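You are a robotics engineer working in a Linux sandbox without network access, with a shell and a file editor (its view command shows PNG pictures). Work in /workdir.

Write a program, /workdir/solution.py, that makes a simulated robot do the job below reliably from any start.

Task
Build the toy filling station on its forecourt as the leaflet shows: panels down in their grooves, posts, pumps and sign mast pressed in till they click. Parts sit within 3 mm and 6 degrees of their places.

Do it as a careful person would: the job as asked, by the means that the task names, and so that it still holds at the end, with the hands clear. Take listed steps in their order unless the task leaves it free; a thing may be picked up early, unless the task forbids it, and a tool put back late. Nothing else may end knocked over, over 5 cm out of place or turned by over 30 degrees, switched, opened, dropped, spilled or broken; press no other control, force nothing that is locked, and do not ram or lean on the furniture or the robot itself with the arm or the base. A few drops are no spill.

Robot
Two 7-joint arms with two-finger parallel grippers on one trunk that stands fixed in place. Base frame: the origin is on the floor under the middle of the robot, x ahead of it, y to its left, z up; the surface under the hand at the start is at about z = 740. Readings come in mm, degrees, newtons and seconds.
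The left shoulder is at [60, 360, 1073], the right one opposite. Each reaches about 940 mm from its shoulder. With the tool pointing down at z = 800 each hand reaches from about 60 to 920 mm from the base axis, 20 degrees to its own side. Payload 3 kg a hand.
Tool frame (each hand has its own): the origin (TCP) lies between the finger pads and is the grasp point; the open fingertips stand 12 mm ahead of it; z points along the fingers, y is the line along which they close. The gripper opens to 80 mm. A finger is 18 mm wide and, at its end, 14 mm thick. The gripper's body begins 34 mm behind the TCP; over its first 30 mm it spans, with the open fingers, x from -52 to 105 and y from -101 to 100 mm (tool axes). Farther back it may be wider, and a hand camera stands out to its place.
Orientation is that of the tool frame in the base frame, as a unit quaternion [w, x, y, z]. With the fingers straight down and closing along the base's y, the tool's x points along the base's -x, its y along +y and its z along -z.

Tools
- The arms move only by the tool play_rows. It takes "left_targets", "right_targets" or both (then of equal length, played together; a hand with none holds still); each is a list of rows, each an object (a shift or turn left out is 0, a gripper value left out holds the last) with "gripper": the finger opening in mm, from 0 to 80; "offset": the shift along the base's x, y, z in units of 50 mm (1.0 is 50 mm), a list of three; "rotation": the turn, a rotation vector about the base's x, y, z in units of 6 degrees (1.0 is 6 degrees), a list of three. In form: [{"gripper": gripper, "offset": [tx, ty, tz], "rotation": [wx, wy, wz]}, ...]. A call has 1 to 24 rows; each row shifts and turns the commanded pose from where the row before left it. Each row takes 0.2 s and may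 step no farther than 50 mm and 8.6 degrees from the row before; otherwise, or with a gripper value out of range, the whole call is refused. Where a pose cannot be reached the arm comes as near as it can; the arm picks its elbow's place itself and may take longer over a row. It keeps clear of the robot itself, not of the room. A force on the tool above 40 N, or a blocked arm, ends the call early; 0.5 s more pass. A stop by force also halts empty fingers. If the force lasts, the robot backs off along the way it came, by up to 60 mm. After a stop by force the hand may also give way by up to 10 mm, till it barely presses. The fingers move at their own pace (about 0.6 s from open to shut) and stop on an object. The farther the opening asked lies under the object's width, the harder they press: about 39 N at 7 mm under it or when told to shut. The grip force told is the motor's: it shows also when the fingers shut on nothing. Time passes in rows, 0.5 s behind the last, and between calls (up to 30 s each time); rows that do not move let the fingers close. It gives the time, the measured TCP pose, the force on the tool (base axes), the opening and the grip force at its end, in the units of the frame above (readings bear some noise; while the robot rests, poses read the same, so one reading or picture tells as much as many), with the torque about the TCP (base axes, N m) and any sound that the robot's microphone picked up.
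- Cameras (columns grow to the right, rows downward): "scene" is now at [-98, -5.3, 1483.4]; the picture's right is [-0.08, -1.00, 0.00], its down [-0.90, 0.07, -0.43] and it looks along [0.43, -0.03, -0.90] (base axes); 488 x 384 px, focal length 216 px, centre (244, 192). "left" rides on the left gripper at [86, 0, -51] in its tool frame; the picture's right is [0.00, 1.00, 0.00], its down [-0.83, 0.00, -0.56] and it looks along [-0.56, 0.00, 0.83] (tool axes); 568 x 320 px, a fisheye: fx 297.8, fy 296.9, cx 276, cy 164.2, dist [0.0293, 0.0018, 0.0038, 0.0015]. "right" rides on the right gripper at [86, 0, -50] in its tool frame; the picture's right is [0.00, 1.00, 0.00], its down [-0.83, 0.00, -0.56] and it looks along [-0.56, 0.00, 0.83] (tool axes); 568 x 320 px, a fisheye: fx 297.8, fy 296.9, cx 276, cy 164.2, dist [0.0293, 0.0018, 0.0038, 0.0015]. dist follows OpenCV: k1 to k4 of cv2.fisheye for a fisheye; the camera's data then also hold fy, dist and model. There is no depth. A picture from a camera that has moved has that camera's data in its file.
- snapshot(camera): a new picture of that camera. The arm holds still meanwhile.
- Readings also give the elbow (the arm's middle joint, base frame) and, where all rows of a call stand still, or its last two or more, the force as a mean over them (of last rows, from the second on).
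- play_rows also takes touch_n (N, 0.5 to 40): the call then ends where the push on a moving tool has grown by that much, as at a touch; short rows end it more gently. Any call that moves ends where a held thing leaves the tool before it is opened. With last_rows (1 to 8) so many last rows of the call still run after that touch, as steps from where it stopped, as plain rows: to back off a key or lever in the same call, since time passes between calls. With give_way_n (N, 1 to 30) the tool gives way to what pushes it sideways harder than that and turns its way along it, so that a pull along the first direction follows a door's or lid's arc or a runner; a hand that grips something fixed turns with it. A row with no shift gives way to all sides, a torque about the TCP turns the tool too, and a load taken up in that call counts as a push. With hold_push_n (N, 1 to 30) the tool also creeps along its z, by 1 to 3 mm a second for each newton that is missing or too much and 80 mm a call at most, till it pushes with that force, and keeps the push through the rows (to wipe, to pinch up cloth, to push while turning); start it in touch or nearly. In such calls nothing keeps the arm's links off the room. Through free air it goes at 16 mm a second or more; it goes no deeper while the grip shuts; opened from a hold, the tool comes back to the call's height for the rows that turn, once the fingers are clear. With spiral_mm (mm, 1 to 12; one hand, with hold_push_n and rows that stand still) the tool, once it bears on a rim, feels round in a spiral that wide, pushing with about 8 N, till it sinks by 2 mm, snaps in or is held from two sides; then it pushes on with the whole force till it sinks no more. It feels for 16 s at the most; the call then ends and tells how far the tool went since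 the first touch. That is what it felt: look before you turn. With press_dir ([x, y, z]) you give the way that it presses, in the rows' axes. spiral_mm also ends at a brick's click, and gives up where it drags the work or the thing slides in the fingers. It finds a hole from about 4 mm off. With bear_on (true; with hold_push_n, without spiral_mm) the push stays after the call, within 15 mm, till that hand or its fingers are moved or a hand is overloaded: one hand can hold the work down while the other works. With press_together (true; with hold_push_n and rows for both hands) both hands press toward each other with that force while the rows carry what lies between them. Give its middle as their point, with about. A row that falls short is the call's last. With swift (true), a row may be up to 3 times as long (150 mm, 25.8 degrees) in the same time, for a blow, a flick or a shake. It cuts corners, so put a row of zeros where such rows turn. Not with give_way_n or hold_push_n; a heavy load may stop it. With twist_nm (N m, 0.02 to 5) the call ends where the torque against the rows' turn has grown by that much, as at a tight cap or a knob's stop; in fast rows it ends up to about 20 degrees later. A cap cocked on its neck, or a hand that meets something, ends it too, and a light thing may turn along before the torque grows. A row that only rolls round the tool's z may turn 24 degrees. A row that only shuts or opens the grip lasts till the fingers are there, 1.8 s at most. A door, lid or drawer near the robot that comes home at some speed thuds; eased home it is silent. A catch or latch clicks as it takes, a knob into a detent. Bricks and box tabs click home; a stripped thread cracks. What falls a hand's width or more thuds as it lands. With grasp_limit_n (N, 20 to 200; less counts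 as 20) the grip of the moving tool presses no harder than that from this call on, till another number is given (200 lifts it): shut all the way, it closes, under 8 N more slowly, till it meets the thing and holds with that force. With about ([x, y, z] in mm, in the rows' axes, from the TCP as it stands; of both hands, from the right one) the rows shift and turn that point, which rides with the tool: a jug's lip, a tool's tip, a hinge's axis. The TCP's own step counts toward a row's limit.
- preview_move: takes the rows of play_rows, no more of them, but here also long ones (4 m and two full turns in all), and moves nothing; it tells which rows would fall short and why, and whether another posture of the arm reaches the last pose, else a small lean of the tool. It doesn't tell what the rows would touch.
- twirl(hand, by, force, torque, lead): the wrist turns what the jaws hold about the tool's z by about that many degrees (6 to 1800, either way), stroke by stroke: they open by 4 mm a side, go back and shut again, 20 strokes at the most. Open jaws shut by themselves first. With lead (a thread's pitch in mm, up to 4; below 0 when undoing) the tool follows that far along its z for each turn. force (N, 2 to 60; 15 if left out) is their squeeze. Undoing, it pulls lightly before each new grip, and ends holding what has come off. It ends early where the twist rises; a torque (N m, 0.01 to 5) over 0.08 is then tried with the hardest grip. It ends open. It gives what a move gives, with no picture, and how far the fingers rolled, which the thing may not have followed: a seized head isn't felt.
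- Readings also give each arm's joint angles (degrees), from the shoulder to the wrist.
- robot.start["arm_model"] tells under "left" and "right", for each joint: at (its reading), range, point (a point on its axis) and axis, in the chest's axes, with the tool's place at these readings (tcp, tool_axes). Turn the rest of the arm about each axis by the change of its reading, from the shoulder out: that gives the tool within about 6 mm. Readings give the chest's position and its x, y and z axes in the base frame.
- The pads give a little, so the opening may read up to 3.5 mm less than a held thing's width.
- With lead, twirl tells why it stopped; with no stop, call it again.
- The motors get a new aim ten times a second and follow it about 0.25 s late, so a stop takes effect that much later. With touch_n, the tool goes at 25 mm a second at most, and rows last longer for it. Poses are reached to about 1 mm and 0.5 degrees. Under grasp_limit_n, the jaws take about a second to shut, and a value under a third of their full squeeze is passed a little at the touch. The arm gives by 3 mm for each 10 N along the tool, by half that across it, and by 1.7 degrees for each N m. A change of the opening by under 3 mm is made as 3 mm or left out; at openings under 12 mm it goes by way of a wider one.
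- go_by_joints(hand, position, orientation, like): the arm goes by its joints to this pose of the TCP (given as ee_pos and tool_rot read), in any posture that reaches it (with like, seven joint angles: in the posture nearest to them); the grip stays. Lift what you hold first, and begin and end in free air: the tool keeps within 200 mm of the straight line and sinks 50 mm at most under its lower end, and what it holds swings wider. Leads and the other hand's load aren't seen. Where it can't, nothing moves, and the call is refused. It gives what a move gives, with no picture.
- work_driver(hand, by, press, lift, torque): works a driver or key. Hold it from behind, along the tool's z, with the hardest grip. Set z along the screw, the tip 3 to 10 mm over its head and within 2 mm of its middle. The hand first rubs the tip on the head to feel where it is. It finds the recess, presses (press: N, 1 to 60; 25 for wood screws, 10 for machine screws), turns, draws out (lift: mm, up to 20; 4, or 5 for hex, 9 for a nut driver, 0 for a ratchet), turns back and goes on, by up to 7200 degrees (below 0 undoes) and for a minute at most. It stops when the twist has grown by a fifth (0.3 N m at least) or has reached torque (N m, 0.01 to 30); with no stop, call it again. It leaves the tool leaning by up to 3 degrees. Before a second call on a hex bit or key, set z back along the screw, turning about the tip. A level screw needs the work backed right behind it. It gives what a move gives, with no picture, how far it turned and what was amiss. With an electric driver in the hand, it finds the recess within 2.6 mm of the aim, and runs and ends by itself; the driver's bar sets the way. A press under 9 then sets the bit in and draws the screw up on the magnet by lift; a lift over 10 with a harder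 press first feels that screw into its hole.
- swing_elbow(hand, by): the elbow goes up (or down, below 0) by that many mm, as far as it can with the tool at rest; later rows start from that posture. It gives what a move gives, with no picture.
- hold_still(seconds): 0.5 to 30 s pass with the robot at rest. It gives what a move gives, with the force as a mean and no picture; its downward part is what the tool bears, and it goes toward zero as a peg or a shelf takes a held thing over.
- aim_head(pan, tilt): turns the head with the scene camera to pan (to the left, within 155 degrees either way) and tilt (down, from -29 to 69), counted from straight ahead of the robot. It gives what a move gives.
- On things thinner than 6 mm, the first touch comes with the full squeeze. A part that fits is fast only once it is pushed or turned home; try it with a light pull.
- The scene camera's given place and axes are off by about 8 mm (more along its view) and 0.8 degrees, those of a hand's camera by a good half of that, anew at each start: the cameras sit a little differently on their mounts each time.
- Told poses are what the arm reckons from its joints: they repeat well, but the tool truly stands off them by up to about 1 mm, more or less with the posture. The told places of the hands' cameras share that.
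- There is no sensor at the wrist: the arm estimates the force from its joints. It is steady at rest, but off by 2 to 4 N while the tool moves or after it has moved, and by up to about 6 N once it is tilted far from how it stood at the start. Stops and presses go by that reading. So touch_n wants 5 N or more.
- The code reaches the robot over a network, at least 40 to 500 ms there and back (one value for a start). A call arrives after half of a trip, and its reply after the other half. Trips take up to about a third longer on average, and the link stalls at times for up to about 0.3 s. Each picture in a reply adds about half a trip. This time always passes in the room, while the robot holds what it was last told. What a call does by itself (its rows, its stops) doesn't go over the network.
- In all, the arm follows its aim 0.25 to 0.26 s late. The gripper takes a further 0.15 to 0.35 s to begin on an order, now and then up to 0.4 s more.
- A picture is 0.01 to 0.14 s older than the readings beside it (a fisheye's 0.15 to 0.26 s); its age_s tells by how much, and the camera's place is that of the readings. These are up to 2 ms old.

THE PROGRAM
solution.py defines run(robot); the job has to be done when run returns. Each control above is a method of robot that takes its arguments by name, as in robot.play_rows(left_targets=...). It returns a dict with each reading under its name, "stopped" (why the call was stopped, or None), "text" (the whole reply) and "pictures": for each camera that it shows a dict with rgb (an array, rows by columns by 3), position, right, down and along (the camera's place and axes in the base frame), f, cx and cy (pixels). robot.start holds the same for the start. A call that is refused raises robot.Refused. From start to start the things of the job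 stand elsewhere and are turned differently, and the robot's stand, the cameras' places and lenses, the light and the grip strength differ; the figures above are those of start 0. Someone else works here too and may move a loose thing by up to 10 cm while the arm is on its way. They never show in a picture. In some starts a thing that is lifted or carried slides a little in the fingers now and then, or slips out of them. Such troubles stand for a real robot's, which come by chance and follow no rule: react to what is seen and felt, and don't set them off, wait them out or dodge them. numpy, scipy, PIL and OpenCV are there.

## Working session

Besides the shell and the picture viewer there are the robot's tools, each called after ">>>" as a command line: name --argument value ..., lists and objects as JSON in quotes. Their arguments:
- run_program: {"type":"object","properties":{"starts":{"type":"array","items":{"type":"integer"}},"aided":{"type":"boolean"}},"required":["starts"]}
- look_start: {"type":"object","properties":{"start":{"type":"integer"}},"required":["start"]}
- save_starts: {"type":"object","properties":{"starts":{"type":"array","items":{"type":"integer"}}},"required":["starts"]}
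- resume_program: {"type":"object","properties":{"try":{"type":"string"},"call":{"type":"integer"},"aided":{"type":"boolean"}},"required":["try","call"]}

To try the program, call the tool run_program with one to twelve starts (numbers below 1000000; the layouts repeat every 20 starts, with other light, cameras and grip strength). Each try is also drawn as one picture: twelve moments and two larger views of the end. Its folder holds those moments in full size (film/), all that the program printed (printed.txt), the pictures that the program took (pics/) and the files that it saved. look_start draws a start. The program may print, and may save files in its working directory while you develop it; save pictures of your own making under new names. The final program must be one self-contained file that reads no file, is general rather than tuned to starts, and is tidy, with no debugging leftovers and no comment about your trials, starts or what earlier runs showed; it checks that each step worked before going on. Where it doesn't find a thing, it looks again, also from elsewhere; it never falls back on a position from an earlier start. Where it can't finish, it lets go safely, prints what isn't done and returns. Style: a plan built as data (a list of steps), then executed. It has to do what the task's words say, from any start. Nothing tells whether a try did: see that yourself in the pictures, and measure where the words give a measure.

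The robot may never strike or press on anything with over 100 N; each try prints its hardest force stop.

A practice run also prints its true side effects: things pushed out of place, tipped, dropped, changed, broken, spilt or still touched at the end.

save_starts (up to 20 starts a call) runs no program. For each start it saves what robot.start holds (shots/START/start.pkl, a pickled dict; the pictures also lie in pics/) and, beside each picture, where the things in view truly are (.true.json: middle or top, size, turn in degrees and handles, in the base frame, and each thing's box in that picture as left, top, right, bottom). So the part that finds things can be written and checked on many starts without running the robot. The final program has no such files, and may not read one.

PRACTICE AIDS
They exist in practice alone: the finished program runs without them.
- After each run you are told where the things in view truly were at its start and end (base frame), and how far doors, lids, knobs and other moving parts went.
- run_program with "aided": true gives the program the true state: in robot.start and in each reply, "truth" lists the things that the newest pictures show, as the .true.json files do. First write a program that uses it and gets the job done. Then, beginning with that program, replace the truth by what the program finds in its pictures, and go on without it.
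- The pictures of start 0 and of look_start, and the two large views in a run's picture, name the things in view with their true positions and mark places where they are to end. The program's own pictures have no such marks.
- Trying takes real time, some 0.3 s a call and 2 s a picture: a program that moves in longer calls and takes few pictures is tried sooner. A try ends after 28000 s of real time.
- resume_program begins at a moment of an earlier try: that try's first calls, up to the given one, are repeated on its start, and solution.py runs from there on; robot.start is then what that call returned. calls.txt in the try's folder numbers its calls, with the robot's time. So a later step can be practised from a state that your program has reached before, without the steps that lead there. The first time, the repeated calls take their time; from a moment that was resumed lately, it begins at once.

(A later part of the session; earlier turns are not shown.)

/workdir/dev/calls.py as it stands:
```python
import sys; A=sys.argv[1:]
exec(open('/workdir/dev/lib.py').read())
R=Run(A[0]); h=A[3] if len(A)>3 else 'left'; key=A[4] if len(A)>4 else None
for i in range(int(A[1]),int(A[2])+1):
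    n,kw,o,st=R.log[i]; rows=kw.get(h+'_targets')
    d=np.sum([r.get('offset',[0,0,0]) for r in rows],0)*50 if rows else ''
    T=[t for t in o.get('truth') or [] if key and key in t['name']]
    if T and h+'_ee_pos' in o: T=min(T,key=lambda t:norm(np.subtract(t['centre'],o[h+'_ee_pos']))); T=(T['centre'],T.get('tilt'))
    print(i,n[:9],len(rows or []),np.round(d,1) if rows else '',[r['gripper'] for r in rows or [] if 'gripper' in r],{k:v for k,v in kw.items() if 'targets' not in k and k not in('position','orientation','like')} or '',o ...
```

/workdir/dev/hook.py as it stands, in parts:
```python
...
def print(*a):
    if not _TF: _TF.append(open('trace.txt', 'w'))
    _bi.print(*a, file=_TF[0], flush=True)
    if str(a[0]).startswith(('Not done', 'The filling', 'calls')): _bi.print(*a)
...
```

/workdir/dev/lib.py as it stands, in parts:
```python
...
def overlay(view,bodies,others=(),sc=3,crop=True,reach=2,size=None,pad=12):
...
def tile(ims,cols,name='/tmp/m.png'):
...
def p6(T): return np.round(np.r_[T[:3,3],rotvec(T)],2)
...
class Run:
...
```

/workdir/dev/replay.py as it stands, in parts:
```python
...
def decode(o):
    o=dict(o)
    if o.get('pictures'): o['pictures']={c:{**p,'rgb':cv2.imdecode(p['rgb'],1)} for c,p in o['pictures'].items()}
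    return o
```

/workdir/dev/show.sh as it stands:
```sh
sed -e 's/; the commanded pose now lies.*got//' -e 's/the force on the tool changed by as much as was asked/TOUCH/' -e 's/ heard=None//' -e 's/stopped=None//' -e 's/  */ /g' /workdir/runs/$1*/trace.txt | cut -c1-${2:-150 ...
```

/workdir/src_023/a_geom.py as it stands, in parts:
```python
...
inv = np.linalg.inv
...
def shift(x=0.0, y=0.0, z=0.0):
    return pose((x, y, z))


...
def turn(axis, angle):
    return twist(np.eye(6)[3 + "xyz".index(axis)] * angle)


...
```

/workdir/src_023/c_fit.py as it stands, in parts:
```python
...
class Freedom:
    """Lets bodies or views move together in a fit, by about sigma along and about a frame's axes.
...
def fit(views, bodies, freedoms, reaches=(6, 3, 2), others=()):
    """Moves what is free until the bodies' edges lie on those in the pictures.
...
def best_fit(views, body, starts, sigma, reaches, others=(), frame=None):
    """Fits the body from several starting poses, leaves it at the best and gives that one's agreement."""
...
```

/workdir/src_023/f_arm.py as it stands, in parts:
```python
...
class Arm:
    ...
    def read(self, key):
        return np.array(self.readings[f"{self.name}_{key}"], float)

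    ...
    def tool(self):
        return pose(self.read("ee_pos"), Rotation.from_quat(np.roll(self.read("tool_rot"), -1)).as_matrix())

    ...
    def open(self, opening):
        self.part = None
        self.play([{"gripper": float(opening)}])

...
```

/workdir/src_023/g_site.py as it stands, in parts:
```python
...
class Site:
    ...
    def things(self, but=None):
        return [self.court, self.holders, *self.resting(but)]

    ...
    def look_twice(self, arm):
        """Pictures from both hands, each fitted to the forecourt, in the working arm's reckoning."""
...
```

>>> run_program --starts '[200,201,202,203,204,205,206,207,208,209,210,211]' --aided true

```text
start 200: the program ran to its end; ended at 975 s after 554 calls; force stops 0; side effects: none; picture: runs/023_start200/film.png
truly, at the start (base frame, mm): red door panel middle [450.0, 200.0, 782.0], turned -90.0 degrees; blue window panel middle [450.0, 300.0, 782.0], turned -90.0 degrees; yellow wall panel middle [535.0, 200.0, 782.0], turned -90.0 degrees; red shop roof middle [485.0, -409.0, 762.0], turned 171.0 degrees; black toy ramp middle [304.0, 8.0, 758.0], turned -175.0 degrees; grooved post middle [360.0, 175.0, 792.0], turned -90.0 degrees; grooved post middle [360.0, 230.0, 792.0], turned -90.0 degrees; grooved post middle [360.0, 285.0, 792.0], turned -90.0 degrees; grooved post middle [360.0, 340.0, 792.0], turned -90.0 degrees; red toy fuel pump middle [533.0, -190.0, 762.0], turned -87.0 degrees; green toy fuel pump middle [333.0, -182.0, 758.0], turned 80.0 degrees; yellow sign mast middle [489.0, -195.0, 755.0], turned -158.0 degrees; filling station leaflet middle [757.0, -16.0, 873.0], turned -98.0 degrees; toy forecourt middle [455.0, -16.0, 755.0],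 turned -90.0 degrees; filling station kit board middle [440.0, -30.0, 752.0], turned -90.0 degrees; red t-shirt middle [733.0, 452.0, 772.0], its own corners (two of the hem, then the upper outer ends) [[654.0, 447.0, 741.0], [726.0, 456.0, 741.0], [782.0, 353.0, 741.0], [678.0, 528.0, 741.0]], the middle of its top edge [816.0, 430.0, 745.0], 20% lying open
truly, at the end (base frame, mm): red door panel middle [460.0, 56.0, 796.0], turned -90.0 degrees; blue window panel middle [496.0, 92.0, 796.0], turned 0.0 degrees; yellow wall panel middle [532.0, 56.0, 796.0], turned -90.0 degrees; red shop roof middle [495.0, 56.0, 846.0], turned 90.0 degrees; black toy ramp middle [414.0, -152.0, 758.0], turned -90.0 degrees; grooved post middle [532.0, 93.0, 796.0], turned -90.0 degrees; grooved post middle [532.0, 21.0, 796.0], turned -90.0 degrees; grooved post middle [460.0, 93.0, 796.0], turned -90.0 degrees; grooved post middle [460.0, 21.0, 795.0], turned -90.0 degrees; red toy fuel pump middle [478.0, -39.0, 784.0], turned -90.0 degrees; green toy fuel pump middle [478.0, -95.0, 784.0], turned -91.0 degrees; yellow sign mast middle [528.0, -95.0, 805.0], turned -90.0 degrees; blue plug middle [487.0, 662.0, 746.0], turned -90.0 degrees; red t-shirt middle [733.0, 452.0, 772.0], its own corners (two of the hem, then the upper outer ends) [[654.0, 447.0, 741.0], [726.0, 456.0, 741.0], [782.0, 353.0, 741.0], [678.0, 528.0, 741.0]], the middle of its top edge [816.0, 430.0, 745.0], 20% lying open; blue lead middle [370.0, 685.0, 742.0]; blue plug middle [487.0, 708.0, 746.0], turned -90.0 degrees
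The filling station is built.
calls 554 cpu 99 wall 1449

start 201: the program ran to its end; ended at 921 s after 581 calls; force stops 0; side effects: none; picture: runs/023_start201/film.png
truly, at the start (base frame, mm): red door panel middle [700.0, 250.0, 782.0], turned -90.0 degrees; blue window panel middle [700.0, 350.0, 782.0], turned -90.0 degrees; yellow wall panel middle [785.0, 250.0, 782.0], turned -90.0 degrees; red shop roof middle [591.0, -345.0, 762.0], turned 72.0 degrees; black toy ramp middle [704.0, -189.0, 758.0], turned -172.0 degrees; grooved post middle [610.0, 225.0, 792.0], turned -90.0 degrees; grooved post middle [610.0, 280.0, 792.0], turned -90.0 degrees; grooved post middle [610.0, 335.0, 792.0], turned -90.0 degrees; grooved post middle [610.0, 390.0, 792.0], turned -90.0 degrees; red toy fuel pump middle [665.0, -253.0, 758.0], turned -180.0 degrees; green toy fuel pump middle [785.0, -136.0, 758.0], turned -97.0 degrees; yellow sign mast middle [668.0, -109.0, 755.0], turned 91.0 degrees; toy forecourt middle [705.0, 34.0, 755.0], turned -90.0 degrees; filling station kit board middle [690.0, 20.0, 752.0], turned -90.0 degrees; filling station leaflet middle [999.0, 100.0, 873.0], turned -86.0 degrees
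truly, at the end (base frame, mm): red door panel middle [709.0, 105.0, 796.0], turned -90.0 degrees; blue window panel middle [746.0, 142.0, 796.0], turned 180.0 degrees; yellow wall panel middle [781.0, 106.0, 796.0], turned -90.0 degrees; red shop roof middle [746.0, 105.0, 846.0], turned 90.0 degrees; black toy ramp middle [664.0, -103.0, 758.0], turned -90.0 degrees; grooved post middle [782.0, 70.0, 796.0], turned -90.0 degrees; grooved post middle [710.0, 142.0, 796.0], turned -89.0 degrees; grooved post middle [710.0, 70.0, 796.0], turned -90.0 degrees; red toy fuel pump middle [728.0, 10.0, 784.0], turned -90.0 degrees; green toy fuel pump middle [728.0, -46.0, 784.0], turned -90.0 degrees; yellow sign mast middle [778.0, -46.0, 805.0], turned 90.0 degrees
The filling station is built.
calls 581 cpu 105 wall 1377

start 202: the program ran to its end; ended at 409 s after 216 calls; force stops 0; side effects: none; picture: runs/023_start202/film.png
truly, at the start (base frame, mm): red door panel middle [600.0, 250.0, 782.0], turned -90.0 degrees; blue window panel middle [600.0, 350.0, 782.0], turned -90.0 degrees; yellow wall panel middle [685.0, 250.0, 782.0], turned -90.0 degrees; red shop roof middle [704.0, -347.0, 762.0], turned -56.0 degrees; black toy ramp middle [426.0, -217.0, 758.0], turned 99.0 degrees; grooved post middle [510.0, 225.0, 792.0], turned -90.0 degrees; grooved post middle [510.0, 280.0, 792.0], turned -90.0 degrees; grooved post middle [510.0, 335.0, 792.0], turned -90.0 degrees; grooved post middle [510.0, 390.0, 792.0], turned -90.0 degrees; red toy fuel pump middle [549.0, -252.0, 758.0], turned -44.0 degrees; green toy fuel pump middle [549.0, -152.0, 758.0], turned -178.0 degrees; yellow sign mast middle [658.0, -242.0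, 755.0], turned -175.0 degrees; toy forecourt middle [605.0, 34.0, 755.0], turned -90.0 degrees; filling station kit board middle [590.0, 20.0, 752.0], turned -90.0 degrees; filling station leaflet middle [902.0, 71.0, 873.0], turned -95.0 degrees; red t-shirt middle [883.0, 502.0, 772.0], its own corners (two of the hem, then the upper outer ends) [[804.0, 497.0, 741.0], [876.0, 506.0, 741.0], [932.0, 403.0, 741.0], [828.0, 578.0, 741.0]], the middle of its top edge [966.0, 480.0, 745.0], 20% lying open
truly, at the end (base frame, mm): red door panel middle [600.0, 250.0, 782.0], turned -90.0 degrees; blue window panel middle [600.0, 350.0, 782.0], turned -90.0 degrees; yellow wall panel middle [685.0, 250.0, 782.0], turned -90.0 degrees; red shop roof middle [704.0, -347.0, 762.0], turned -56.0 degrees; black toy ramp middle [426.0, -217.0, 758.0], turned 99.0 degrees; grooved post middle [681.0, 142.0, 796.0], turned -89.0 degrees; grooved post middle [681.0, 70.0, 796.0], turned -90.0 degrees; grooved post middle [609.0, 142.0, 796.0], turned -90.0 degrees; grooved post middle [574.0, -217.0, 767.0], turned -142.0 degrees; red toy fuel pump middle [549.0, -253.0, 758.0], turned -44.0 degrees; green toy fuel pump middle [548.0, -152.0, 758.0], turned -178.0 degrees; yellow sign mast middle [658.0, -242.0, 755.0], turned -175.0 degrees; blue lead middle [520.0, 735.0, 742.0]; blue plug middle [637.0, 712.0, 746.0], turned -90.0 degrees
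Not done: post 4, yellow wall, blue window, red door, roof, sign mast, red pump, green pump, ramp
calls 216 cpu 70 wall 610

start 203: the program ran to its end; ended at 1085 s after 604 calls; force stops 1, the hardest at 40 N; side effects: none; picture: runs/023_start203/film.png
truly, at the start (base frame, mm): red door panel middle [500.0, 150.0, 782.0], turned -90.0 degrees; blue window panel middle [500.0, 250.0, 782.0], turned -90.0 degrees; yellow wall panel middle [585.0, 150.0, 782.0], turned -90.0 degrees; red shop roof middle [626.0, -449.0, 762.0], turned -21.0 degrees; black toy ramp middle [326.0, -241.0, 758.0], turned 21.0 degrees; grooved post middle [410.0, 125.0, 792.0], turned -90.0 degrees; grooved post middle [410.0, 180.0, 792.0], turned -90.0 degrees; grooved post middle [410.0, 235.0, 792.0], turned -90.0 degrees; grooved post middle [410.0, 290.0, 792.0], turned -90.0 degrees; red toy fuel pump middle [609.0, -243.0, 758.0], turned -122.0 degrees; green toy fuel pump middle [419.0, -253.0, 758.0], turned -76.0 degrees; yellow sign mast middle [540.0, -280.0, 755.0], turned 140.0 degrees; toy forecourt middle [505.0, -66.0, 755.0], turned -90.0 degrees; filling station leaflet middle [799.0, 20.0, 873.0], turned -89.0 degrees; filling station kit board middle [490.0, -80.0, 752.0], turned -90.0 degrees; red t-shirt middle [783.0, 402.0, 772.0], its own corners (two of the hem, then the upper outer ends) [[704.0, 397.0, 741.0], [776.0, 406.0, 741.0], [832.0, 303.0, 741.0], [728.0, 478.0, 741.0]], the middle of its top edge [866.0, 380.0, 745.0], 20% lying open
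truly, at the end (base frame, mm): red door panel middle [509.0, 6.0, 796.0], turned -90.0 degrees; blue window panel middle [545.0, 42.0, 796.0], turned 0.0 degrees; yellow wall panel middle [582.0, 6.0, 796.0], turned -90.0 degrees; red shop roof middle [545.0, 6.0, 846.0], turned 90.0 degrees; black toy ramp middle [464.0, -203.0, 758.0], turned -90.0 degrees; grooved post middle [581.0, 42.0, 796.0], turned -89.0 degrees; grooved post middle [581.0, -30.0, 796.0], turned -90.0 degrees; grooved post middle [509.0, 42.0, 796.0], turned -90.0 degrees; grooved post middle [509.0, -30.0, 796.0], turned -90.0 degrees; red toy fuel pump middle [527.0, -90.0, 784.0], turned -90.0 degrees; green toy fuel pump middle [527.0, -146.0, 784.0], turned -90.0 degrees; yellow sign mast middle [577.0, -146.0, 805.0], turned -89.0 degrees; blue plug middle [537.0, 612.0, 746.0], turned -90.0 degrees; blue lead middle [420.0, 635.0, 742.0]; red t-shirt middle [783.0, 402.0, 772.0], its own corners (two of the hem, then the upper outer ends) [[704.0, 397.0, 741.0], [776.0, 406.0, 741.0], [832.0, 303.0, 741.0], [728.0, 478.0, 741.0]], the middle of its top edge [866.0, 380.0, 745.0], 20% lying open; blue plug middle [537.0, 658.0, 746.0], turned -90.0 degrees
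The filling station is built.
calls 604 cpu 118 wall 1494

start 204: the program ran to its end; ended at 996 s after 565 calls; force stops 0; side effects: none; picture: runs/023_start204/film.png
truly, at the start (base frame, mm): red door panel middle [500.0, 200.0, 782.0], turned -90.0 degrees; blue window panel middle [500.0, 300.0, 782.0], turned -90.0 degrees; yellow wall panel middle [585.0, 200.0, 782.0], turned -90.0 degrees; red shop roof middle [552.0, -426.0, 762.0], turned 14.0 degrees; black toy ramp middle [360.0, -260.0, 758.0], turned 97.0 degrees; grooved post middle [410.0, 175.0, 792.0], turned -90.0 degrees; grooved post middle [410.0, 230.0, 792.0], turned -90.0 degrees; grooved post middle [410.0, 285.0, 792.0], turned -90.0 degrees; grooved post middle [410.0, 340.0, 792.0], turned -90.0 degrees; red toy fuel pump middle [336.0, -138.0, 758.0], turned 95.0 degrees; green toy fuel pump middle [553.0, -204.0, 758.0], turned -86.0 degrees; yellow sign mast middle [454.0, -191.0, 755.0], turned -134.0 degrees; toy forecourt middle [505.0, -16.0, 755.0], turned -90.0 degrees; filling station kit board middle [490.0, -30.0, 752.0], turned -90.0 degrees; filling station leaflet middle [800.0, -83.0, 873.0], turned -83.0 degrees
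truly, at the end (base frame, mm): red door panel middle [509.0, 55.0, 796.0], turned -90.0 degrees; blue window panel middle [546.0, 92.0, 797.0], turned 0.0 degrees; yellow wall panel middle [582.0, 55.0, 796.0], turned -89.0 degrees; red shop roof middle [546.0, 56.0, 846.0], turned 90.0 degrees; black toy ramp middle [464.0, -154.0, 758.0], turned -90.0 degrees; grooved post middle [582.0, 92.0, 796.0], turned -90.0 degrees; grooved post middle [582.0, 20.0, 796.0], turned -90.0 degrees; grooved post middle [510.0, 92.0, 796.0], turned -90.0 degrees; grooved post middle [510.0, 20.0, 796.0], turned -90.0 degrees; red toy fuel pump middle [528.0, -40.0, 784.0], turned 90.0 degrees; green toy fuel pump middle [528.0, -96.0, 784.0], turned -90.0 degrees; yellow sign mast middle [578.0, -96.0, 805.0], turned 90.0 degrees; blue plug middle [537.0, 662.0, 746.0], turned -90.0 degrees; blue lead middle [420.0, 685.0, 742.0]; blue plug middle [537.0, 708.0, 746.0], turned -90.0 degrees; red t-shirt middle [783.0, 452.0, 772.0], its own corners (two of the hem, then the upper outer ends) [[704.0, 447.0, 741.0], [776.0, 456.0, 741.0], [832.0, 353.0, 741.0], [728.0, 528.0, 741.0]], the middle of its top edge [866.0, 430.0, 745.0], 20% lying open
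The filling station is built.
calls 565 cpu 118 wall 1468

start 205: the program ran to its end; ended at 876 s after 537 calls; force stops 0; side effects: none; picture: runs/023_start205/film.png
truly, at the start (base frame, mm): red door panel middle [500.0, 250.0, 782.0], turned -90.0 degrees; blue window panel middle [500.0, 350.0, 782.0], turned -90.0 degrees; yellow wall panel middle [585.0, 250.0, 782.0], turned -90.0 degrees; red shop roof middle [638.0, -340.0, 762.0], turned -68.0 degrees; black toy ramp middle [512.0, -269.0, 758.0], turned 174.0 degrees; grooved post middle [410.0, 225.0, 792.0], turned -90.0 degrees; grooved post middle [410.0, 280.0, 792.0], turned -90.0 degrees; grooved post middle [410.0, 335.0, 792.0], turned -90.0 degrees; grooved post middle [410.0, 390.0, 792.0], turned -90.0 degrees; red toy fuel pump middle [330.0, 55.0, 758.0], turned -39.0 degrees; green toy fuel pump middle [550.0, -128.0, 758.0], turned 68.0 degrees; yellow sign mast middle [430.0, -282.0, 755.0], turned 167.0 degrees; toy forecourt middle [505.0, 34.0, 755.0], turned -90.0 degrees; filling station kit board middle [490.0, 20.0, 752.0], turned -90.0 degrees; filling station leaflet middle [827.0, 78.0, 873.0], turned -104.0 degrees
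truly, at the end (base frame, mm): red door panel middle [509.0, 106.0, 796.0], turned -90.0 degrees; blue window panel middle [546.0, 142.0, 796.0], turned 0.0 degrees; yellow wall panel middle [582.0, 106.0, 796.0], turned -89.0 degrees; red shop roof middle [546.0, 106.0, 846.0], turned -90.0 degrees; black toy ramp middle [464.0, -103.0, 758.0], turned -90.0 degrees; grooved post middle [582.0, 142.0, 796.0], turned -90.0 degrees; grooved post middle [582.0, 70.0, 796.0], turned -90.0 degrees; grooved post middle [510.0, 142.0, 796.0], turned -90.0 degrees; grooved post middle [510.0, 70.0, 796.0], turned -90.0 degrees; red toy fuel pump middle [528.0, 10.0, 784.0], turned 90.0 degrees; green toy fuel pump middle [528.0, -46.0, 784.0], turned -90.0 degrees; yellow sign mast middle [578.0, -46.0, 805.0], turned -90.0 degrees; blue lead middle [420.0, 735.0, 742.0]; red t-shirt middle [783.0, 502.0, 772.0], its own corners (two of the hem, then the upper outer ends) [[704.0, 497.0, 741.0], [776.0, 506.0, 741.0], [832.0, 403.0, 741.0], [728.0, 578.0, 741.0]], the middle of its top edge [866.0, 480.0, 745.0], 20% lying open
The filling station is built.
calls 537 cpu 96 wall 1281

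start 206: the program ran to its end; ended at 963 s after 576 calls; force stops 0; side effects: none; picture: runs/023_start206/film.png
truly, at the start (base frame, mm): red door panel middle [500.0, 150.0, 782.0], turned -90.0 degrees; blue window panel middle [500.0, 250.0, 782.0], turned -90.0 degrees; yellow wall panel middle [585.0, 150.0, 782.0], turned -90.0 degrees; red shop roof middle [618.0, -455.0, 762.0], turned -116.0 degrees; black toy ramp middle [365.0, -79.0, 758.0], turned 97.0 degrees; grooved post middle [410.0, 125.0, 792.0], turned -90.0 degrees; grooved post middle [410.0, 180.0, 792.0], turned -90.0 degrees; grooved post middle [410.0, 235.0, 792.0], turned -90.0 degrees; grooved post middle [410.0, 290.0, 792.0], turned -90.0 degrees; red toy fuel pump middle [493.0, -367.0, 758.0], turned 127.0 degrees; green toy fuel pump middle [380.0, -204.0, 758.0], turned 77.0 degrees; yellow sign mast middle [327.0, -160.0, 757.0], turned -93.0 degrees; toy forecourt middle [505.0, -66.0, 755.0], turned -90.0 degrees; filling station kit board middle [490.0, -80.0, 752.0], turned -90.0 degrees
truly, at the end (base frame, mm): red door panel middle [509.0, 6.0, 796.0], turned -91.0 degrees; blue window panel middle [545.0, 42.0, 796.0], turned 0.0 degrees; yellow wall panel middle [581.0, 7.0, 796.0], turned -90.0 degrees; red shop roof middle [545.0, 7.0, 846.0], turned -90.0 degrees; black toy ramp middle [463.0, -202.0, 758.0], turned -90.0 degrees; grooved post middle [581.0, 43.0, 796.0], turned -90.0 degrees; grooved post middle [581.0, -29.0, 796.0], turned -90.0 degrees; grooved post middle [509.0, 43.0, 796.0], turned -90.0 degrees; grooved post middle [509.0, -29.0, 796.0], turned -90.0 degrees; red toy fuel pump middle [527.0, -89.0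, 784.0], turned -90.0 degrees; green toy fuel pump middle [527.0, -145.0, 784.0], turned -90.0 degrees; yellow sign mast middle [577.0, -145.0, 805.0], turned 90.0 degrees; blue lead middle [420.0, 635.0, 742.0]; red t-shirt middle [783.0, 402.0, 772.0], its own corners (two of the hem, then the upper outer ends) [[704.0, 397.0, 741.0], [776.0, 406.0, 741.0], [832.0, 303.0, 741.0], [728.0, 478.0, 741.0]], the middle of its top edge [866.0, 380.0, 745.0], 20% lying open
The filling station is built.
calls 576 cpu 118 wall 1480

start 207: the program ran to its end; ended at 980 s after 597 calls; force stops 0; side effects: none; picture: runs/023_start207/film.png
truly, at the start (base frame, mm): red door panel middle [450.0, 300.0, 782.0], turned -90.0 degrees; blue window panel middle [450.0, 400.0, 782.0], turned -90.0 degrees; yellow wall panel middle [535.0, 300.0, 782.0], turned -90.0 degrees; red shop roof middle [615.0, -303.0, 762.0], turned 135.0 degrees; black toy ramp middle [344.0, -99.0, 758.0], turned -59.0 degrees; grooved post middle [360.0, 275.0, 792.0], turned -90.0 degrees; grooved post middle [360.0, 330.0, 792.0], turned -90.0 degrees; grooved post middle [360.0, 385.0, 792.0], turned -90.0 degrees; grooved post middle [360.0, 440.0, 792.0], turned -90.0 degrees; red toy fuel pump middle [316.0, 80.0, 758.0], turned -107.0 degrees; green toy fuel pump middle [505.0, -172.0, 758.0], turned -97.0 degrees; yellow sign mast middle [560.0, -74.0, 755.0], turned -117.0 degrees; toy forecourt middle [455.0, 84.0, 755.0], turned -90.0 degrees; filling station kit board middle [440.0, 70.0, 752.0], turned -90.0 degrees; filling station leaflet middle [752.0, 35.0, 873.0], turned -90.0 degrees
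truly, at the end (base frame, mm): red door panel middle [459.0, 156.0, 796.0], turned -90.0 degrees; blue window panel middle [494.0, 191.0, 796.0], turned -180.0 degrees; yellow wall panel middle [531.0, 156.0, 796.0], turned -90.0 degrees; red shop roof middle [495.0, 156.0, 846.0], turned 90.0 degrees; black toy ramp middle [414.0, -53.0, 758.0], turned -90.0 degrees; grooved post middle [531.0, 192.0, 796.0], turned -90.0 degrees; grooved post middle [531.0, 120.0, 796.0], turned -90.0 degrees; grooved post middle [459.0, 192.0, 795.0], turned 180.0 degrees; grooved post middle [459.0, 120.0, 796.0], turned -89.0 degrees; red toy fuel pump middle [477.0, 60.0, 784.0], turned 90.0 degrees; green toy fuel pump middle [477.0, 4.0, 784.0], turned -90.0 degrees; yellow sign mast middle [527.0, 4.0, 805.0], turned -90.0 degrees; blue plug middle [487.0, 762.0, 746.0], turned -90.0 degrees; red t-shirt middle [733.0, 552.0, 772.0], its own corners (two of the hem, then the upper outer ends) [[654.0, 547.0, 741.0], [726.0, 556.0, 741.0], [782.0, 453.0, 741.0], [678.0, 628.0, 741.0]], the middle of its top edge [816.0, 530.0, 745.0], 20% lying open; blue lead middle [370.0, 785.0, 742.0]; blue plug middle [487.0, 808.0, 746.0], turned -90.0 degrees
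The filling station is built.
calls 597 cpu 171 wall 1443

start 208: the program ran to its end; ended at 948 s after 608 calls; force stops 0; side effects: none; picture: runs/023_start208/film.png
truly, at the start (base frame, mm): red door panel middle [600.0, 250.0, 782.0], turned -90.0 degrees; blue window panel middle [600.0, 350.0, 782.0], turned -90.0 degrees; yellow wall panel middle [685.0, 250.0, 782.0], turned -90.0 degrees; red shop roof middle [440.0, -286.0, 762.0], turned 178.0 degrees; black toy ramp middle [563.0, -172.0, 758.0], turned -144.0 degrees; grooved post middle [510.0, 225.0, 792.0], turned -90.0 degrees; grooved post middle [510.0, 280.0, 792.0], turned -90.0 degrees; grooved post middle [510.0, 335.0, 792.0], turned -90.0 degrees; grooved post middle [510.0, 390.0, 792.0], turned -90.0 degrees; red toy fuel pump middle [421.0, 83.0, 758.0], turned 48.0 degrees; green toy fuel pump middle [489.0, -161.0, 758.0], turned -99.0 degrees; yellow sign mast middle [483.0, -59.0, 755.0], turned -27.0 degrees; filling station kit board middle [590.0, 20.0, 752.0], turned -90.0 degrees; toy forecourt middle [605.0, 34.0, 755.0], turned -90.0 degrees
truly, at the end (base frame, mm): red door panel middle [609.0, 106.0, 796.0], turned -90.0 degrees; blue window panel middle [645.0, 142.0, 796.0], turned -1.0 degrees; yellow wall panel middle [681.0, 106.0, 796.0], turned -90.0 degrees; red shop roof middle [645.0, 106.0, 846.0], turned 90.0 degrees; black toy ramp middle [563.0, -102.0, 758.0], turned -90.0 degrees; grooved post middle [681.0, 142.0, 796.0], turned -90.0 degrees; grooved post middle [681.0, 70.0, 796.0], turned -90.0 degrees; grooved post middle [609.0, 142.0, 796.0], turned -90.0 degrees; grooved post middle [609.0, 70.0, 796.0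], turned -90.0 degrees; red toy fuel pump middle [627.0, 10.0, 784.0], turned 90.0 degrees; green toy fuel pump middle [627.0, -46.0, 784.0], turned -90.0 degrees; yellow sign mast middle [677.0, -46.0, 805.0], turned -90.0 degrees; blue lead middle [521.0, 735.0, 742.0]; blue plug middle [637.0, 712.0, 746.0], turned -90.0 degrees
The filling station is built.
calls 608 cpu 109 wall 1380

start 209: the program ran to its end; ended at 935 s after 558 calls; force stops 1, the hardest at 40 N; side effects: none; picture: runs/023_start209/film.png
truly, at the start (base frame, mm): red door panel middle [500.0, 300.0, 782.0], turned -90.0 degrees; blue window panel middle [500.0, 400.0, 782.0], turned -90.0 degrees; yellow wall panel middle [585.0, 300.0, 782.0], turned -90.0 degrees; red shop roof middle [457.0, -341.0, 762.0], turned -6.0 degrees; black toy ramp middle [497.0, -185.0, 758.0], turned -61.0 degrees; grooved post middle [410.0, 275.0, 792.0], turned -90.0 degrees; grooved post middle [410.0, 330.0, 792.0], turned -90.0 degrees; grooved post middle [410.0, 385.0, 792.0], turned -90.0 degrees; grooved post middle [410.0, 440.0, 792.0], turned -90.0 degrees; red toy fuel pump middle [323.0, 5.0, 758.0], turned 36.0 degrees; green toy fuel pump middle [516.0, -100.0, 758.0], turned 69.0 degrees; yellow sign mast middle [574.0, -220.0, 755.0], turned -84.0 degrees; toy forecourt middle [505.0, 84.0, 755.0], turned -90.0 degrees; filling station kit board middle [490.0, 70.0, 752.0], turned -90.0 degrees; filling station leaflet middle [803.0, 81.0, 873.0], turned -93.0 degrees; red t-shirt middle [783.0, 552.0, 772.0], its own corners (two of the hem, then the upper outer ends) [[704.0, 547.0, 741.0], [776.0, 556.0, 741.0], [832.0, 453.0, 741.0], [728.0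, 628.0, 741.0]], the middle of its top edge [866.0, 530.0, 745.0], 20% lying open
truly, at the end (base frame, mm): red door panel middle [509.0, 155.0, 796.0], turned -90.0 degrees; blue window panel middle [545.0, 191.0, 796.0], turned 0.0 degrees; yellow wall panel middle [581.0, 155.0, 796.0], turned -90.0 degrees; red shop roof middle [545.0, 156.0, 846.0], turned -90.0 degrees; black toy ramp middle [464.0, -54.0, 758.0], turned -90.0 degrees; grooved post middle [581.0, 192.0, 796.0], turned -90.0 degrees; grooved post middle [581.0, 120.0, 796.0], turned -90.0 degrees; grooved post middle [509.0, 192.0, 796.0], turned -90.0 degrees; grooved post middle [509.0, 120.0, 796.0], turned -90.0 degrees; red toy fuel pump middle [527.0, 60.0, 784.0], turned 90.0 degrees; green toy fuel pump middle [527.0, 4.0, 784.0], turned -89.0 degrees; yellow sign mast middle [577.0, 4.0, 805.0], turned 90.0 degrees; blue plug middle [537.0, 762.0, 746.0], turned -90.0 degrees; blue lead middle [420.0, 785.0, 742.0]; blue plug middle [537.0, 808.0, 746.0], turned -90.0 degrees; red t-shirt middle [783.0, 552.0, 772.0], its own corners (two of the hem, then the upper outer ends) [[704.0, 547.0, 741.0], [776.0, 556.0, 741.0], [832.0, 453.0, 741.0], [728.0, 628.0, 741.0]], the middle of its top edge [866.0, 530.0, 745.0], 20% lying open
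The filling station is built.
calls 558 cpu 121 wall 1345

start 210: the program ran to its end; ended at 835 s after 544 calls; force stops 0; side effects: none; picture: runs/023_start210/film.png
truly, at the start (base frame, mm): red door panel middle [600.0, 250.0, 782.0], turned -90.0 degrees; blue window panel middle [600.0, 350.0, 782.0], turned -90.0 degrees; yellow wall panel middle [685.0, 250.0, 782.0], turned -90.0 degrees; red shop roof middle [695.0, -398.0, 762.0], turned 155.0 degrees; black toy ramp middle [570.0, -204.0, 758.0], turned 24.0 degrees; grooved post middle [510.0, 225.0, 792.0], turned -90.0 degrees; grooved post middle [510.0, 280.0, 792.0], turned -90.0 degrees; grooved post middle [510.0, 335.0, 792.0], turned -90.0 degrees; grooved post middle [510.0, 390.0, 792.0], turned -90.0 degrees; red toy fuel pump middle [484.0, -135.0, 758.0], turned -96.0 degrees; green toy fuel pump middle [544.0, -135.0, 758.0], turned 131.0 degrees; yellow sign mast middle [717.0, -250.0, 755.0], turned -102.0 degrees; toy forecourt middle [605.0, 34.0, 755.0], turned -90.0 degrees; filling station kit board middle [590.0, 20.0, 752.0], turned -90.0 degrees
truly, at the end (base frame, mm): red door panel middle [610.0, 106.0, 796.0], turned -90.0 degrees; blue window panel middle [646.0, 142.0, 796.0], turned 0.0 degrees; yellow wall panel middle [681.0, 106.0, 796.0], turned -90.0 degrees; red shop roof middle [646.0, 106.0, 846.0], turned 90.0 degrees; black toy ramp middle [563.0, -103.0, 758.0], turned -89.0 degrees; grooved post middle [682.0, 142.0, 796.0], turned -90.0 degrees; grooved post middle [681.0, 70.0, 796.0], turned -90.0 degrees; grooved post middle [610.0, 142.0, 796.0], turned -90.0 degrees; grooved post middle [609.0, 70.0, 796.0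], turned -90.0 degrees; red toy fuel pump middle [627.0, 10.0, 784.0], turned 90.0 degrees; green toy fuel pump middle [627.0, -46.0, 784.0], turned -90.0 degrees; yellow sign mast middle [677.0, -46.0, 805.0], turned -90.0 degrees; blue lead middle [520.0, 735.0, 742.0]; blue plug middle [637.0, 712.0, 746.0], turned -90.0 degrees
The filling station is built.
calls 544 cpu 93 wall 1217

start 211: the program ran to its end; ended at 1154 s after 659 calls; force stops 0; side effects: none; picture: runs/023_start211/film.png
truly, at the start (base frame, mm): red door panel middle [600.0, 200.0, 782.0], turned -90.0 degrees; blue window panel middle [600.0, 300.0, 782.0], turned -90.0 degrees; yellow wall panel middle [685.0, 200.0, 782.0], turned -90.0 degrees; red shop roof middle [552.0, -452.0, 762.0], turned -171.0 degrees; black toy ramp middle [632.0, -249.0, 758.0], turned 131.0 degrees; grooved post middle [510.0, 175.0, 792.0], turned -90.0 degrees; grooved post middle [510.0, 230.0, 792.0], turned -90.0 degrees; grooved post middle [510.0, 285.0, 792.0], turned -90.0 degrees; grooved post middle [510.0, 340.0, 792.0], turned -90.0 degrees; red toy fuel pump middle [437.0, -313.0, 758.0], turned 122.0 degrees; green toy fuel pump middle [452.0, -77.0, 758.0], turned 103.0 degrees; yellow sign mast middle [527.0, -275.0, 755.0], turned 130.0 degrees; toy forecourt middle [605.0, -16.0, 755.0], turned -90.0 degrees; filling station kit board middle [590.0, -30.0, 752.0], turned -90.0 degrees; filling station leaflet middle [923.0, 36.0, 873.0], turned -90.0 degrees
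truly, at the end (base frame, mm): red door panel middle [609.0, 56.0, 796.0], turned -90.0 degrees; blue window panel middle [646.0, 92.0, 796.0], turned 180.0 degrees; yellow wall panel middle [681.0, 56.0, 797.0], turned -91.0 degrees; red shop roof middle [646.0, 56.0, 846.0], turned -90.0 degrees; black toy ramp middle [562.0, -153.0, 758.0], turned -90.0 degrees; grooved post middle [681.0, 92.0, 796.0], turned -90.0 degrees; grooved post middle [681.0, 20.0, 796.0], turned -90.0 degrees; grooved post middle [609.0, 92.0, 796.0], turned -90.0 degrees; grooved post middle [609.0, 20.0, 796.0], turned -90.0 degrees; red toy fuel pump middle [627.0, -40.0, 784.0], turned -90.0 degrees; green toy fuel pump middle [627.0, -96.0, 784.0], turned -91.0 degrees; yellow sign mast middle [677.0, -96.0, 805.0], turned 90.0 degrees; blue lead middle [521.0, 685.0, 742.0]
The filling station is built.
calls 659 cpu 167 wall 1601
```

```bash
cd /workdir && python dev/brief.py 023 | cut -c1-220; sh dev/show.sh 023_start202 170 | sed -n '/== post 4/,$p' | grep -v "0\.[0-3]. v=1" | head -70
```

```text
# 023_start200 The filling station is built. | calls 554 cpu 99 wall 1449
   survey: insp 0.81 e1 x3 (looks 0, stops 0)
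# 023_start201 The filling station is built. | calls 581 cpu 105 wall 1377
   survey: insp 0.91 e1 (looks 0, stops 0)
   post 3:  (looks 3, stops 0)
   ramp:  (looks 3, stops 0)
# 023_start202 Not done: post 4, yellow wall, blue window, red door, roof, sign mast, red pump, green pum | calls 216 cpu 70 wall 610
   survey: insp 0.74 e1 x3 (looks 0, stops 0)
   post 4: no way was found to move it x7 (looks 1, stops 0)
# 023_start203 The filling station is built. | calls 604 cpu 118 wall 1494
   survey: insp 0.72 e2 (looks 0, stops 0)
   ramp: the fingers did not get hold of it; insp 0.69 e2 x2; it slipped out of the fingers (looks 2, stops 0)
# 023_start204 The filling station is built. | calls 565 cpu 118 wall 1468
   red pump:  (looks 3, stops 0)
   green pump:  (looks 3, stops 0)
# 023_start205 The filling station is built. | calls 537 cpu 96 wall 1281
   survey: insp 0.79 e2 (looks 0, stops 0)
# 023_start206 The filling station is built. | calls 576 cpu 118 wall 1480
   survey: insp 0.82 e1 x3 (looks 0, stops 0)
   sign mast:  (looks 3, stops 0)
   green pump:  (looks 3, stops 0)
# 023_start207 The filling station is built. | calls 597 cpu 171 wall 1443
   survey: insp 0.94 e1 x3 (looks 0, stops 0)
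   ramp: insp 0.61 e2 x3 (looks 1, stops 0)
# 023_start208 The filling station is built. | calls 608 cpu 109 wall 1380
   survey: insp 0.82 e1 x3 (looks 0, stops 0)
   green pump: detour@480; insp 0.81 e0 (looks 2, stops 0)
# 023_start209 The filling station is built. | calls 558 cpu 121 wall 1345
   survey: insp 0.85 e1 (looks 0, stops 0)
   red pump: the fingers did not get hold of it; insp 0.82 e0 (looks 3, stops 0)
# 023_start210 The filling station is built. | calls 544 cpu 93 wall 1217
   survey: insp 0.83 e1 (looks 0, stops 0)
# 023_start211 The filling station is built. | calls 659 cpu 167 wall 1601
   survey: insp 0.79 e1 x2 (looks 0, stops 0)
   red door: pop@306 (looks 1, stops 0)
   sign mast: detour@366; insp 0.64 e1 x4; it slipped out of the fingers x2 (looks 5, stops 0)
   red pump:  (looks 3, stops 0)
== post 4 323.6
 [186] route 1.7s l w16.0 at[ 0. 0. 59.] lean3 yaw-90 c0.2+0.0 -> l w16.0 at[ 0. 0. 59.] lean0 yaw-90 c0.1+0.0 
 [191] refit_lying post 4 0.64 v=1 n=5 [510. 392. 792.] err 2 tilt 3/0 d=154
 [201] vantage yaw45 lean26 d288
 [206] held 0.42/40 0.58/109 moved [ -0.29 0.41 -21.28 0.04 -2.15 -0. ] gap 15.8
 [206] NO ROUTE
post 4: no way was found to move it
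 [206] NO ROUTE
post 4: no way was found to move it
 [206] NO ROUTE
post 4: no way was found to move it
post 4: no way was found to move it
 [206] NO ROUTE
post 4: no way was found to move it
post 4: no way was found to move it
 [206] NO ROUTE
post 4: no way was found to move it
 [211] play_rows stopped=stopped in row 21 (left hand): TOUCH
Not done: post 4, yellow wall, blue window, red door, roof, sign mast, red pump, green pump, ramp
calls 216 cpu 70 wall 610
```

```bash
cd /workdir && python dev/calls.py 023_start202 191 213 left "post" | cut -c1-210; python - <<'E'
exec(open('/workdir/dev/lib.py').read())
R=Run('023_start202')
print([ (t['centre'],t['tilt']) for n in (205,206) for t in R.log[n][2]['truth'] if 'post' in t['name']])
ims=[]
for n in (205,206):
    site,arm,v=R.site(n); ims.append(overlay(v,[site.parts[3]],site.things(),sc=3,pad=60)); print(np.round(site.parts[3].middle), p6(site.left.grip.pose))
tile(ims,2)
E
```

```text
191 snapshot 0  [] {'camera': 'left'} None None None None  [{'name': 'grooved post', 'centre': [681.0, 142.0, 796.0], 'size': [16.0, 16.0, 87.0], 'yaw': -89.0, 'tilt': 0, 'foot_top_z': [752.0, 839.0]}, {'name':
192 play_rows 4 [ -0.7   1.  -30. ] [30.0]  [510.5, 388.8, 842.6] [-0.6, 1.6, 0.2] 29.8 0.0  ([510.0, 390.0, 792.0], 0)
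193 play_rows 6 [ -0.5   1.8 -25.3] [] {'touch_n': 12} [509.5, 389.7, 817.2] [-0.7, 2.3, 0.5] 29.8 0.1  ([510.0, 390.0, 792.0], 0)
194 play_rows 1 [0 0 0] [0.0]  [509.4, 390.1, 817.3] [-0.8, 1.2, 0.3] 15.8 29.6  ([510.0, 390.0, 793.0], 0)
195 play_rows 1 [0 0 0] []  [509.4, 390.1, 817.3] [-0.9, 1.2, 0.2] 15.8 29.8  ([510.0, 390.0, 793.0], 0)
196 play_rows 5 [ 0.  0. 20.] []  [509.4, 390.3, 837.0] [-0.7, 2.5, -0.8] 15.8 29.9  ([509.0, 390.0, 812.0], 0)
197 play_rows 3 [ 0.  0. 30.] []  [509.1, 390.3, 867.3] [0.3, 2.5, -1.4] 15.8 29.9  ([509.0, 390.0, 843.0], 0)
198 play_rows 2 [20.  -0.1  0. ] []  [529.3, 390.4, 866.7] [-1.3, 2.2, -1.4] 15.8 29.9  ([530.0, 390.0, 842.0], 0)
199 play_rows 15 [  79.8 -321.5   77.4] []  [610.1, 68.8, 944.5] [-0.3, 1.8, -1.6] 15.8 30.4  ([610.0, 68.0, 920.0], 3)
200 play_rows 7 [ -1.    0.1 -89.6] []  [608.4, 68.9, 855.2] [0.4, 2.8, -0.2] 15.8 29.8  ([609.0, 67.0, 830.0], 3)
201 preview_m 0  []  None None None None  [{'name': 'grooved post', 'centre': [681.0, 142.0, 796.0], 'size': [16.0, 16.0, 87.0], 'yaw': -89.0, 'tilt': 0, 'foot_top_z': [752.0, 839.0]}, {'name': 'grooved post', 
202 play_rows 0  []  [609.1, 68.7, 855.5] [-0.7, 1.0, -1.2] 15.8 30.1  ([609.0, 67.0, 831.0], 3)
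203 play_rows 0  []  [609.0, 68.6, 855.3] [-0.3, 1.2, -1.7] 15.8 30.4  ([609.0, 67.0, 831.0], 3)
204 play_rows 1 [0 0 0] []  [609.0, 68.6, 855.3] [-0.4, 1.2, -1.7] 15.8 29.6  ([609.0, 67.0, 831.0], 3)
205 snapshot 0  [] {'camera': 'left'} None None None None  [{'name': 'grooved post', 'centre': [681.0, 142.0, 796.0], 'size': [16.0, 16.0, 87.0], 'yaw': -89.0, 'tilt': 0, 'foot_top_z': [752.0, 839.0]}, {'name':
206 snapshot 0  [] {'camera': 'right'} None None None None  [{'name': 'grooved post', 'centre': [681.0, 142.0, 796.0], 'size': [16.0, 16.0, 87.0], 'yaw': -89.0, 'tilt': 0, 'foot_top_z': [752.0, 839.0]}, {'name'
207 play_rows 0  []  [609.1, 68.6, 855.3] [0.5, 1.6, -0.9] 15.8 29.2  ([609.0, 67.0, 831.0], 3)
208 play_rows 0  []  [609.1, 68.7, 855.3] [0.4, 1.7, -0.9] 15.8 30.7  ([609.0, 67.0, 831.0], 3)
209 play_rows 9 [ -50.1 -237.7   67.7] []  [559.1, -169.2, 923.1] [1.4, 4.5, -0.9] 15.8 30.2  ([559.0, -171.0, 898.0], 3)
210 play_rows 3 [-0.1  0.2 -0.1] []  [559.0, -168.6, 922.7] [1.7, 3.0, 0.4] 15.8 29.8  ([559.0, -170.0, 898.0], 4)
211 play_rows 24 [   0.     0.  -116.1] [] {'touch_n': 7} [560.0, -168.5, 836.3] [-0.3, 1.5, 0.9] 15.8 30.2  ([560.0, -170.0, 812.0], 4)
212 play_rows 1 [0 0 0] [30.0]  [559.0, -168.6, 836.5] [-0.3, 1.8, -0.7] 29.8 0.0  ([572.0, -217.0, 767.0], 73)
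213 play_rows 4 [ 0.   0.1 20. ] []  [558.5, -168.8, 855.9] [-0.5, 2.7, -0.8] 29.8 0.1  ([574.0, -217.0, 767.0], 74)
[([681.0, 142.0, 796.0], 0), ([681.0, 70.0, 796.0], 0), ([609.0, 142.0, 796.0], 0), ([609.0, 67.0, 831.0], 3), ([681.0, 142.0, 796.0], 0), ([681.0, 70.0, 796.0], 0), ([609.0, 142.0, 796.0], 0), ([609.0, 67.0, 831.0], 3)]
[609.  68. 851.] [  -0.67   -0.39   37.75   -0.01 -177.74   -0.06]
[609.  68. 851.] [  -0.67   -0.39   37.75   -0.01 -177.74   -0.06]
(602, 945, 3)
```

View /tmp/m.png

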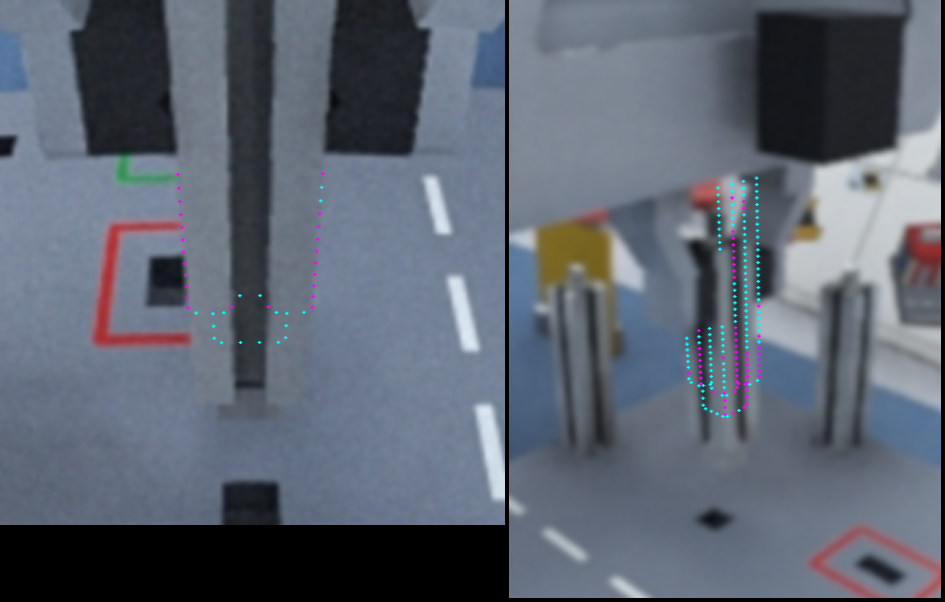

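```bash
cd /workdir && sed -n 110,150p src/c_fit.py; cat > /tmp/t3.py <<'E'
exec(open('/workdir/dev/lib.py').read())
R=Run('023_start202')
site=R.site(204); arm=site.left
snaps=iter([205,206]); site.robot.snapshot=lambda camera: RP.decode(R.log[next(snaps)][2]); site.robot.play_rows=lambda **k: R.log[204][2]
views=site.look_twice(arm); part=arm.part; tool=arm.tool; thought=tool@inv(arm.grip.pose); print(p6(arm.grip.pose))
L=inv(arm.grip.pose)[:3,2]
ims=[]
for w,a in [(0,0),(0,3),(0,-3),(-21,0),(-14,0),(-7,0),(7,0),(14,0),(21,0)]:
    st=tool@shift(L[0]*w,0,L[2]*w)@turn('y',a)@inv(tool)@thought
    f=best_fit(views,part,[st],(2,.7,2,.3,2,.3),(7,4,3,2),site.things(),tool)
    sh=[fit([v],[part],[Freedom([part],np.zeros(6))],(2,),site.things())[0] for v in views]
    print(w,a,round(f,2),p6(inv(thought)@part.pose),np.round(sh,2).tolist())
    if (w,a) in((0,0),(0,3)): ims+=[overlay(v,[part],site.things(),sc=4,pad=15) for v in views]
tile(ims,4)
E
python /tmp/t3.py
```

```text
def visible_edges(view, body, bodies):
    """Points on the body's edges that the view shows, in the body's frame."""
    s = body.shape
    sight = unit(apply(inv(body.pose), view.pose[:3, 3]) - s.point)
    one, two = (s.first * sight).sum(1), (s.second * sight).sum(1)
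    flat = s.rounded < 0
    outline = ~flat & ((one > 0) != (two > 0))
    crease = (s.rounded == 0) & (one > 0.15) & (two > 0.15)
    outward = unit(np.cross(s.tangent, sight))
    side = np.where(flat[:, None], s.second, s.first + s.second)
    outward *= np.sign((outward * side).sum(1))[:, None]
    point = s.point + np.maximum(s.rounded, 0)[:, None] * (outward - s.first - s.second)
    end_on = np.abs((s.tangent * sight).sum(1)) > 0.93
    index = np.flatnonzero((outline | crease | (flat & (one > 0.25))) & ~end_on)
    probe = point + np.where(flat[:, None], 0.3 * s.first + 0.7 * s.second, 0.6 * outward + 0.3 * sight)
    probe += np.maximum(s.rounded, 0)[:, None] * outward * 0.5
    index = index[view.open_to(apply(body.pose, probe[index]), bodies)]
    pixel, along, beyond = (view.project(apply(body.pose, (point + 0.5 * way)[index]))
                            for way in (0, s.tangent, outward))
    across = unit(along - pixel)[:, ::-1] * (1, -1)
    across *= np.sign((across * (beyond - pixel)).sum(1))[:, None]
    return dict(point=point[index], pixel=pixel, across=across, line=s.line[index],
                span=2 * s.spacing * norm(along - pixel, axis=1),
                colour=np.where(crease[index], "crease", s.colour[index]))


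def find_edges(view, body, bodies, reach):
    """Looks for each visible edge point within reach pixels, across the edge."""
    edges = visible_edges(view, body, [*view.screens, *bodies])
    pixel, across = edges["pixel"], edges["across"]
    if not len(pixel):
        return None
    along = across[:, ::-1] * (1, -1)
    steps = np.arange(-reach - 2.5, reach + 2.6, 0.5)
    track = pixel[:, None] + steps[:, None] * across[:, None]
    profile = sum(view.sample(track + k * along[:, None]) for k in (-1, 0, 1)) / 3
    inner, outer = profile[:, :-8], profile[:, 8:]
    change = profile[:, 5:-3] - profile[:, 3:-5]
    steps = steps[4:-4]
    strength = norm(change, axis=2)
    gate = np.ones_like(strength)
[   0.46    0.     59.     -0.   -179.88   -0.  ]
0 0 0.43 [ 3.63  0.51 -0.09  0.12 -2.57 -0.  ] [[0.51, 60.0], [0.49, 145.0]]
0 3 0.26 [-2.41  0.18  0.1   0.    2.36 -0.  ] [[0.11, 62.0], [0.32, 142.0]]
0 -3 0.51 [ 4.11  0.39 -0.04  0.01 -3.17  0.01] [[0.62, 60.0], [0.49, 145.0]]
-21 0 0.38 [  2.34   0.28 -23.43  -0.36   0.04   0.12] [[0.38, 99.0], [0.41, 164.0]]
-14 0 0.27 [  0.15   0.26 -16.12  -0.4    1.58   0.08] [[0.33, 88.0], [0.25, 155.0]]
-7 0 0.3 [-2.55  0.25 -5.83 -0.12  3.82 -0.01] [[0.26, 64.0], [0.33, 148.0]]
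7 0 0.38 [-0.24  0.36  4.95 -0.04  1.18  0.02] [[0.48, 54.0], [0.34, 139.0]]
14 0 0.35 [-0.8   0.21 15.18  0.03 -0.72 -0.06] [[0.34, 66.0], [0.38, 122.0]]
21 0 0.48 [ 2.55  0.37 21.3  -0.04 -2.15  0.  ] [[0.42, 40.0], [0.58, 109.0]]
(526, 1091, 3)
```

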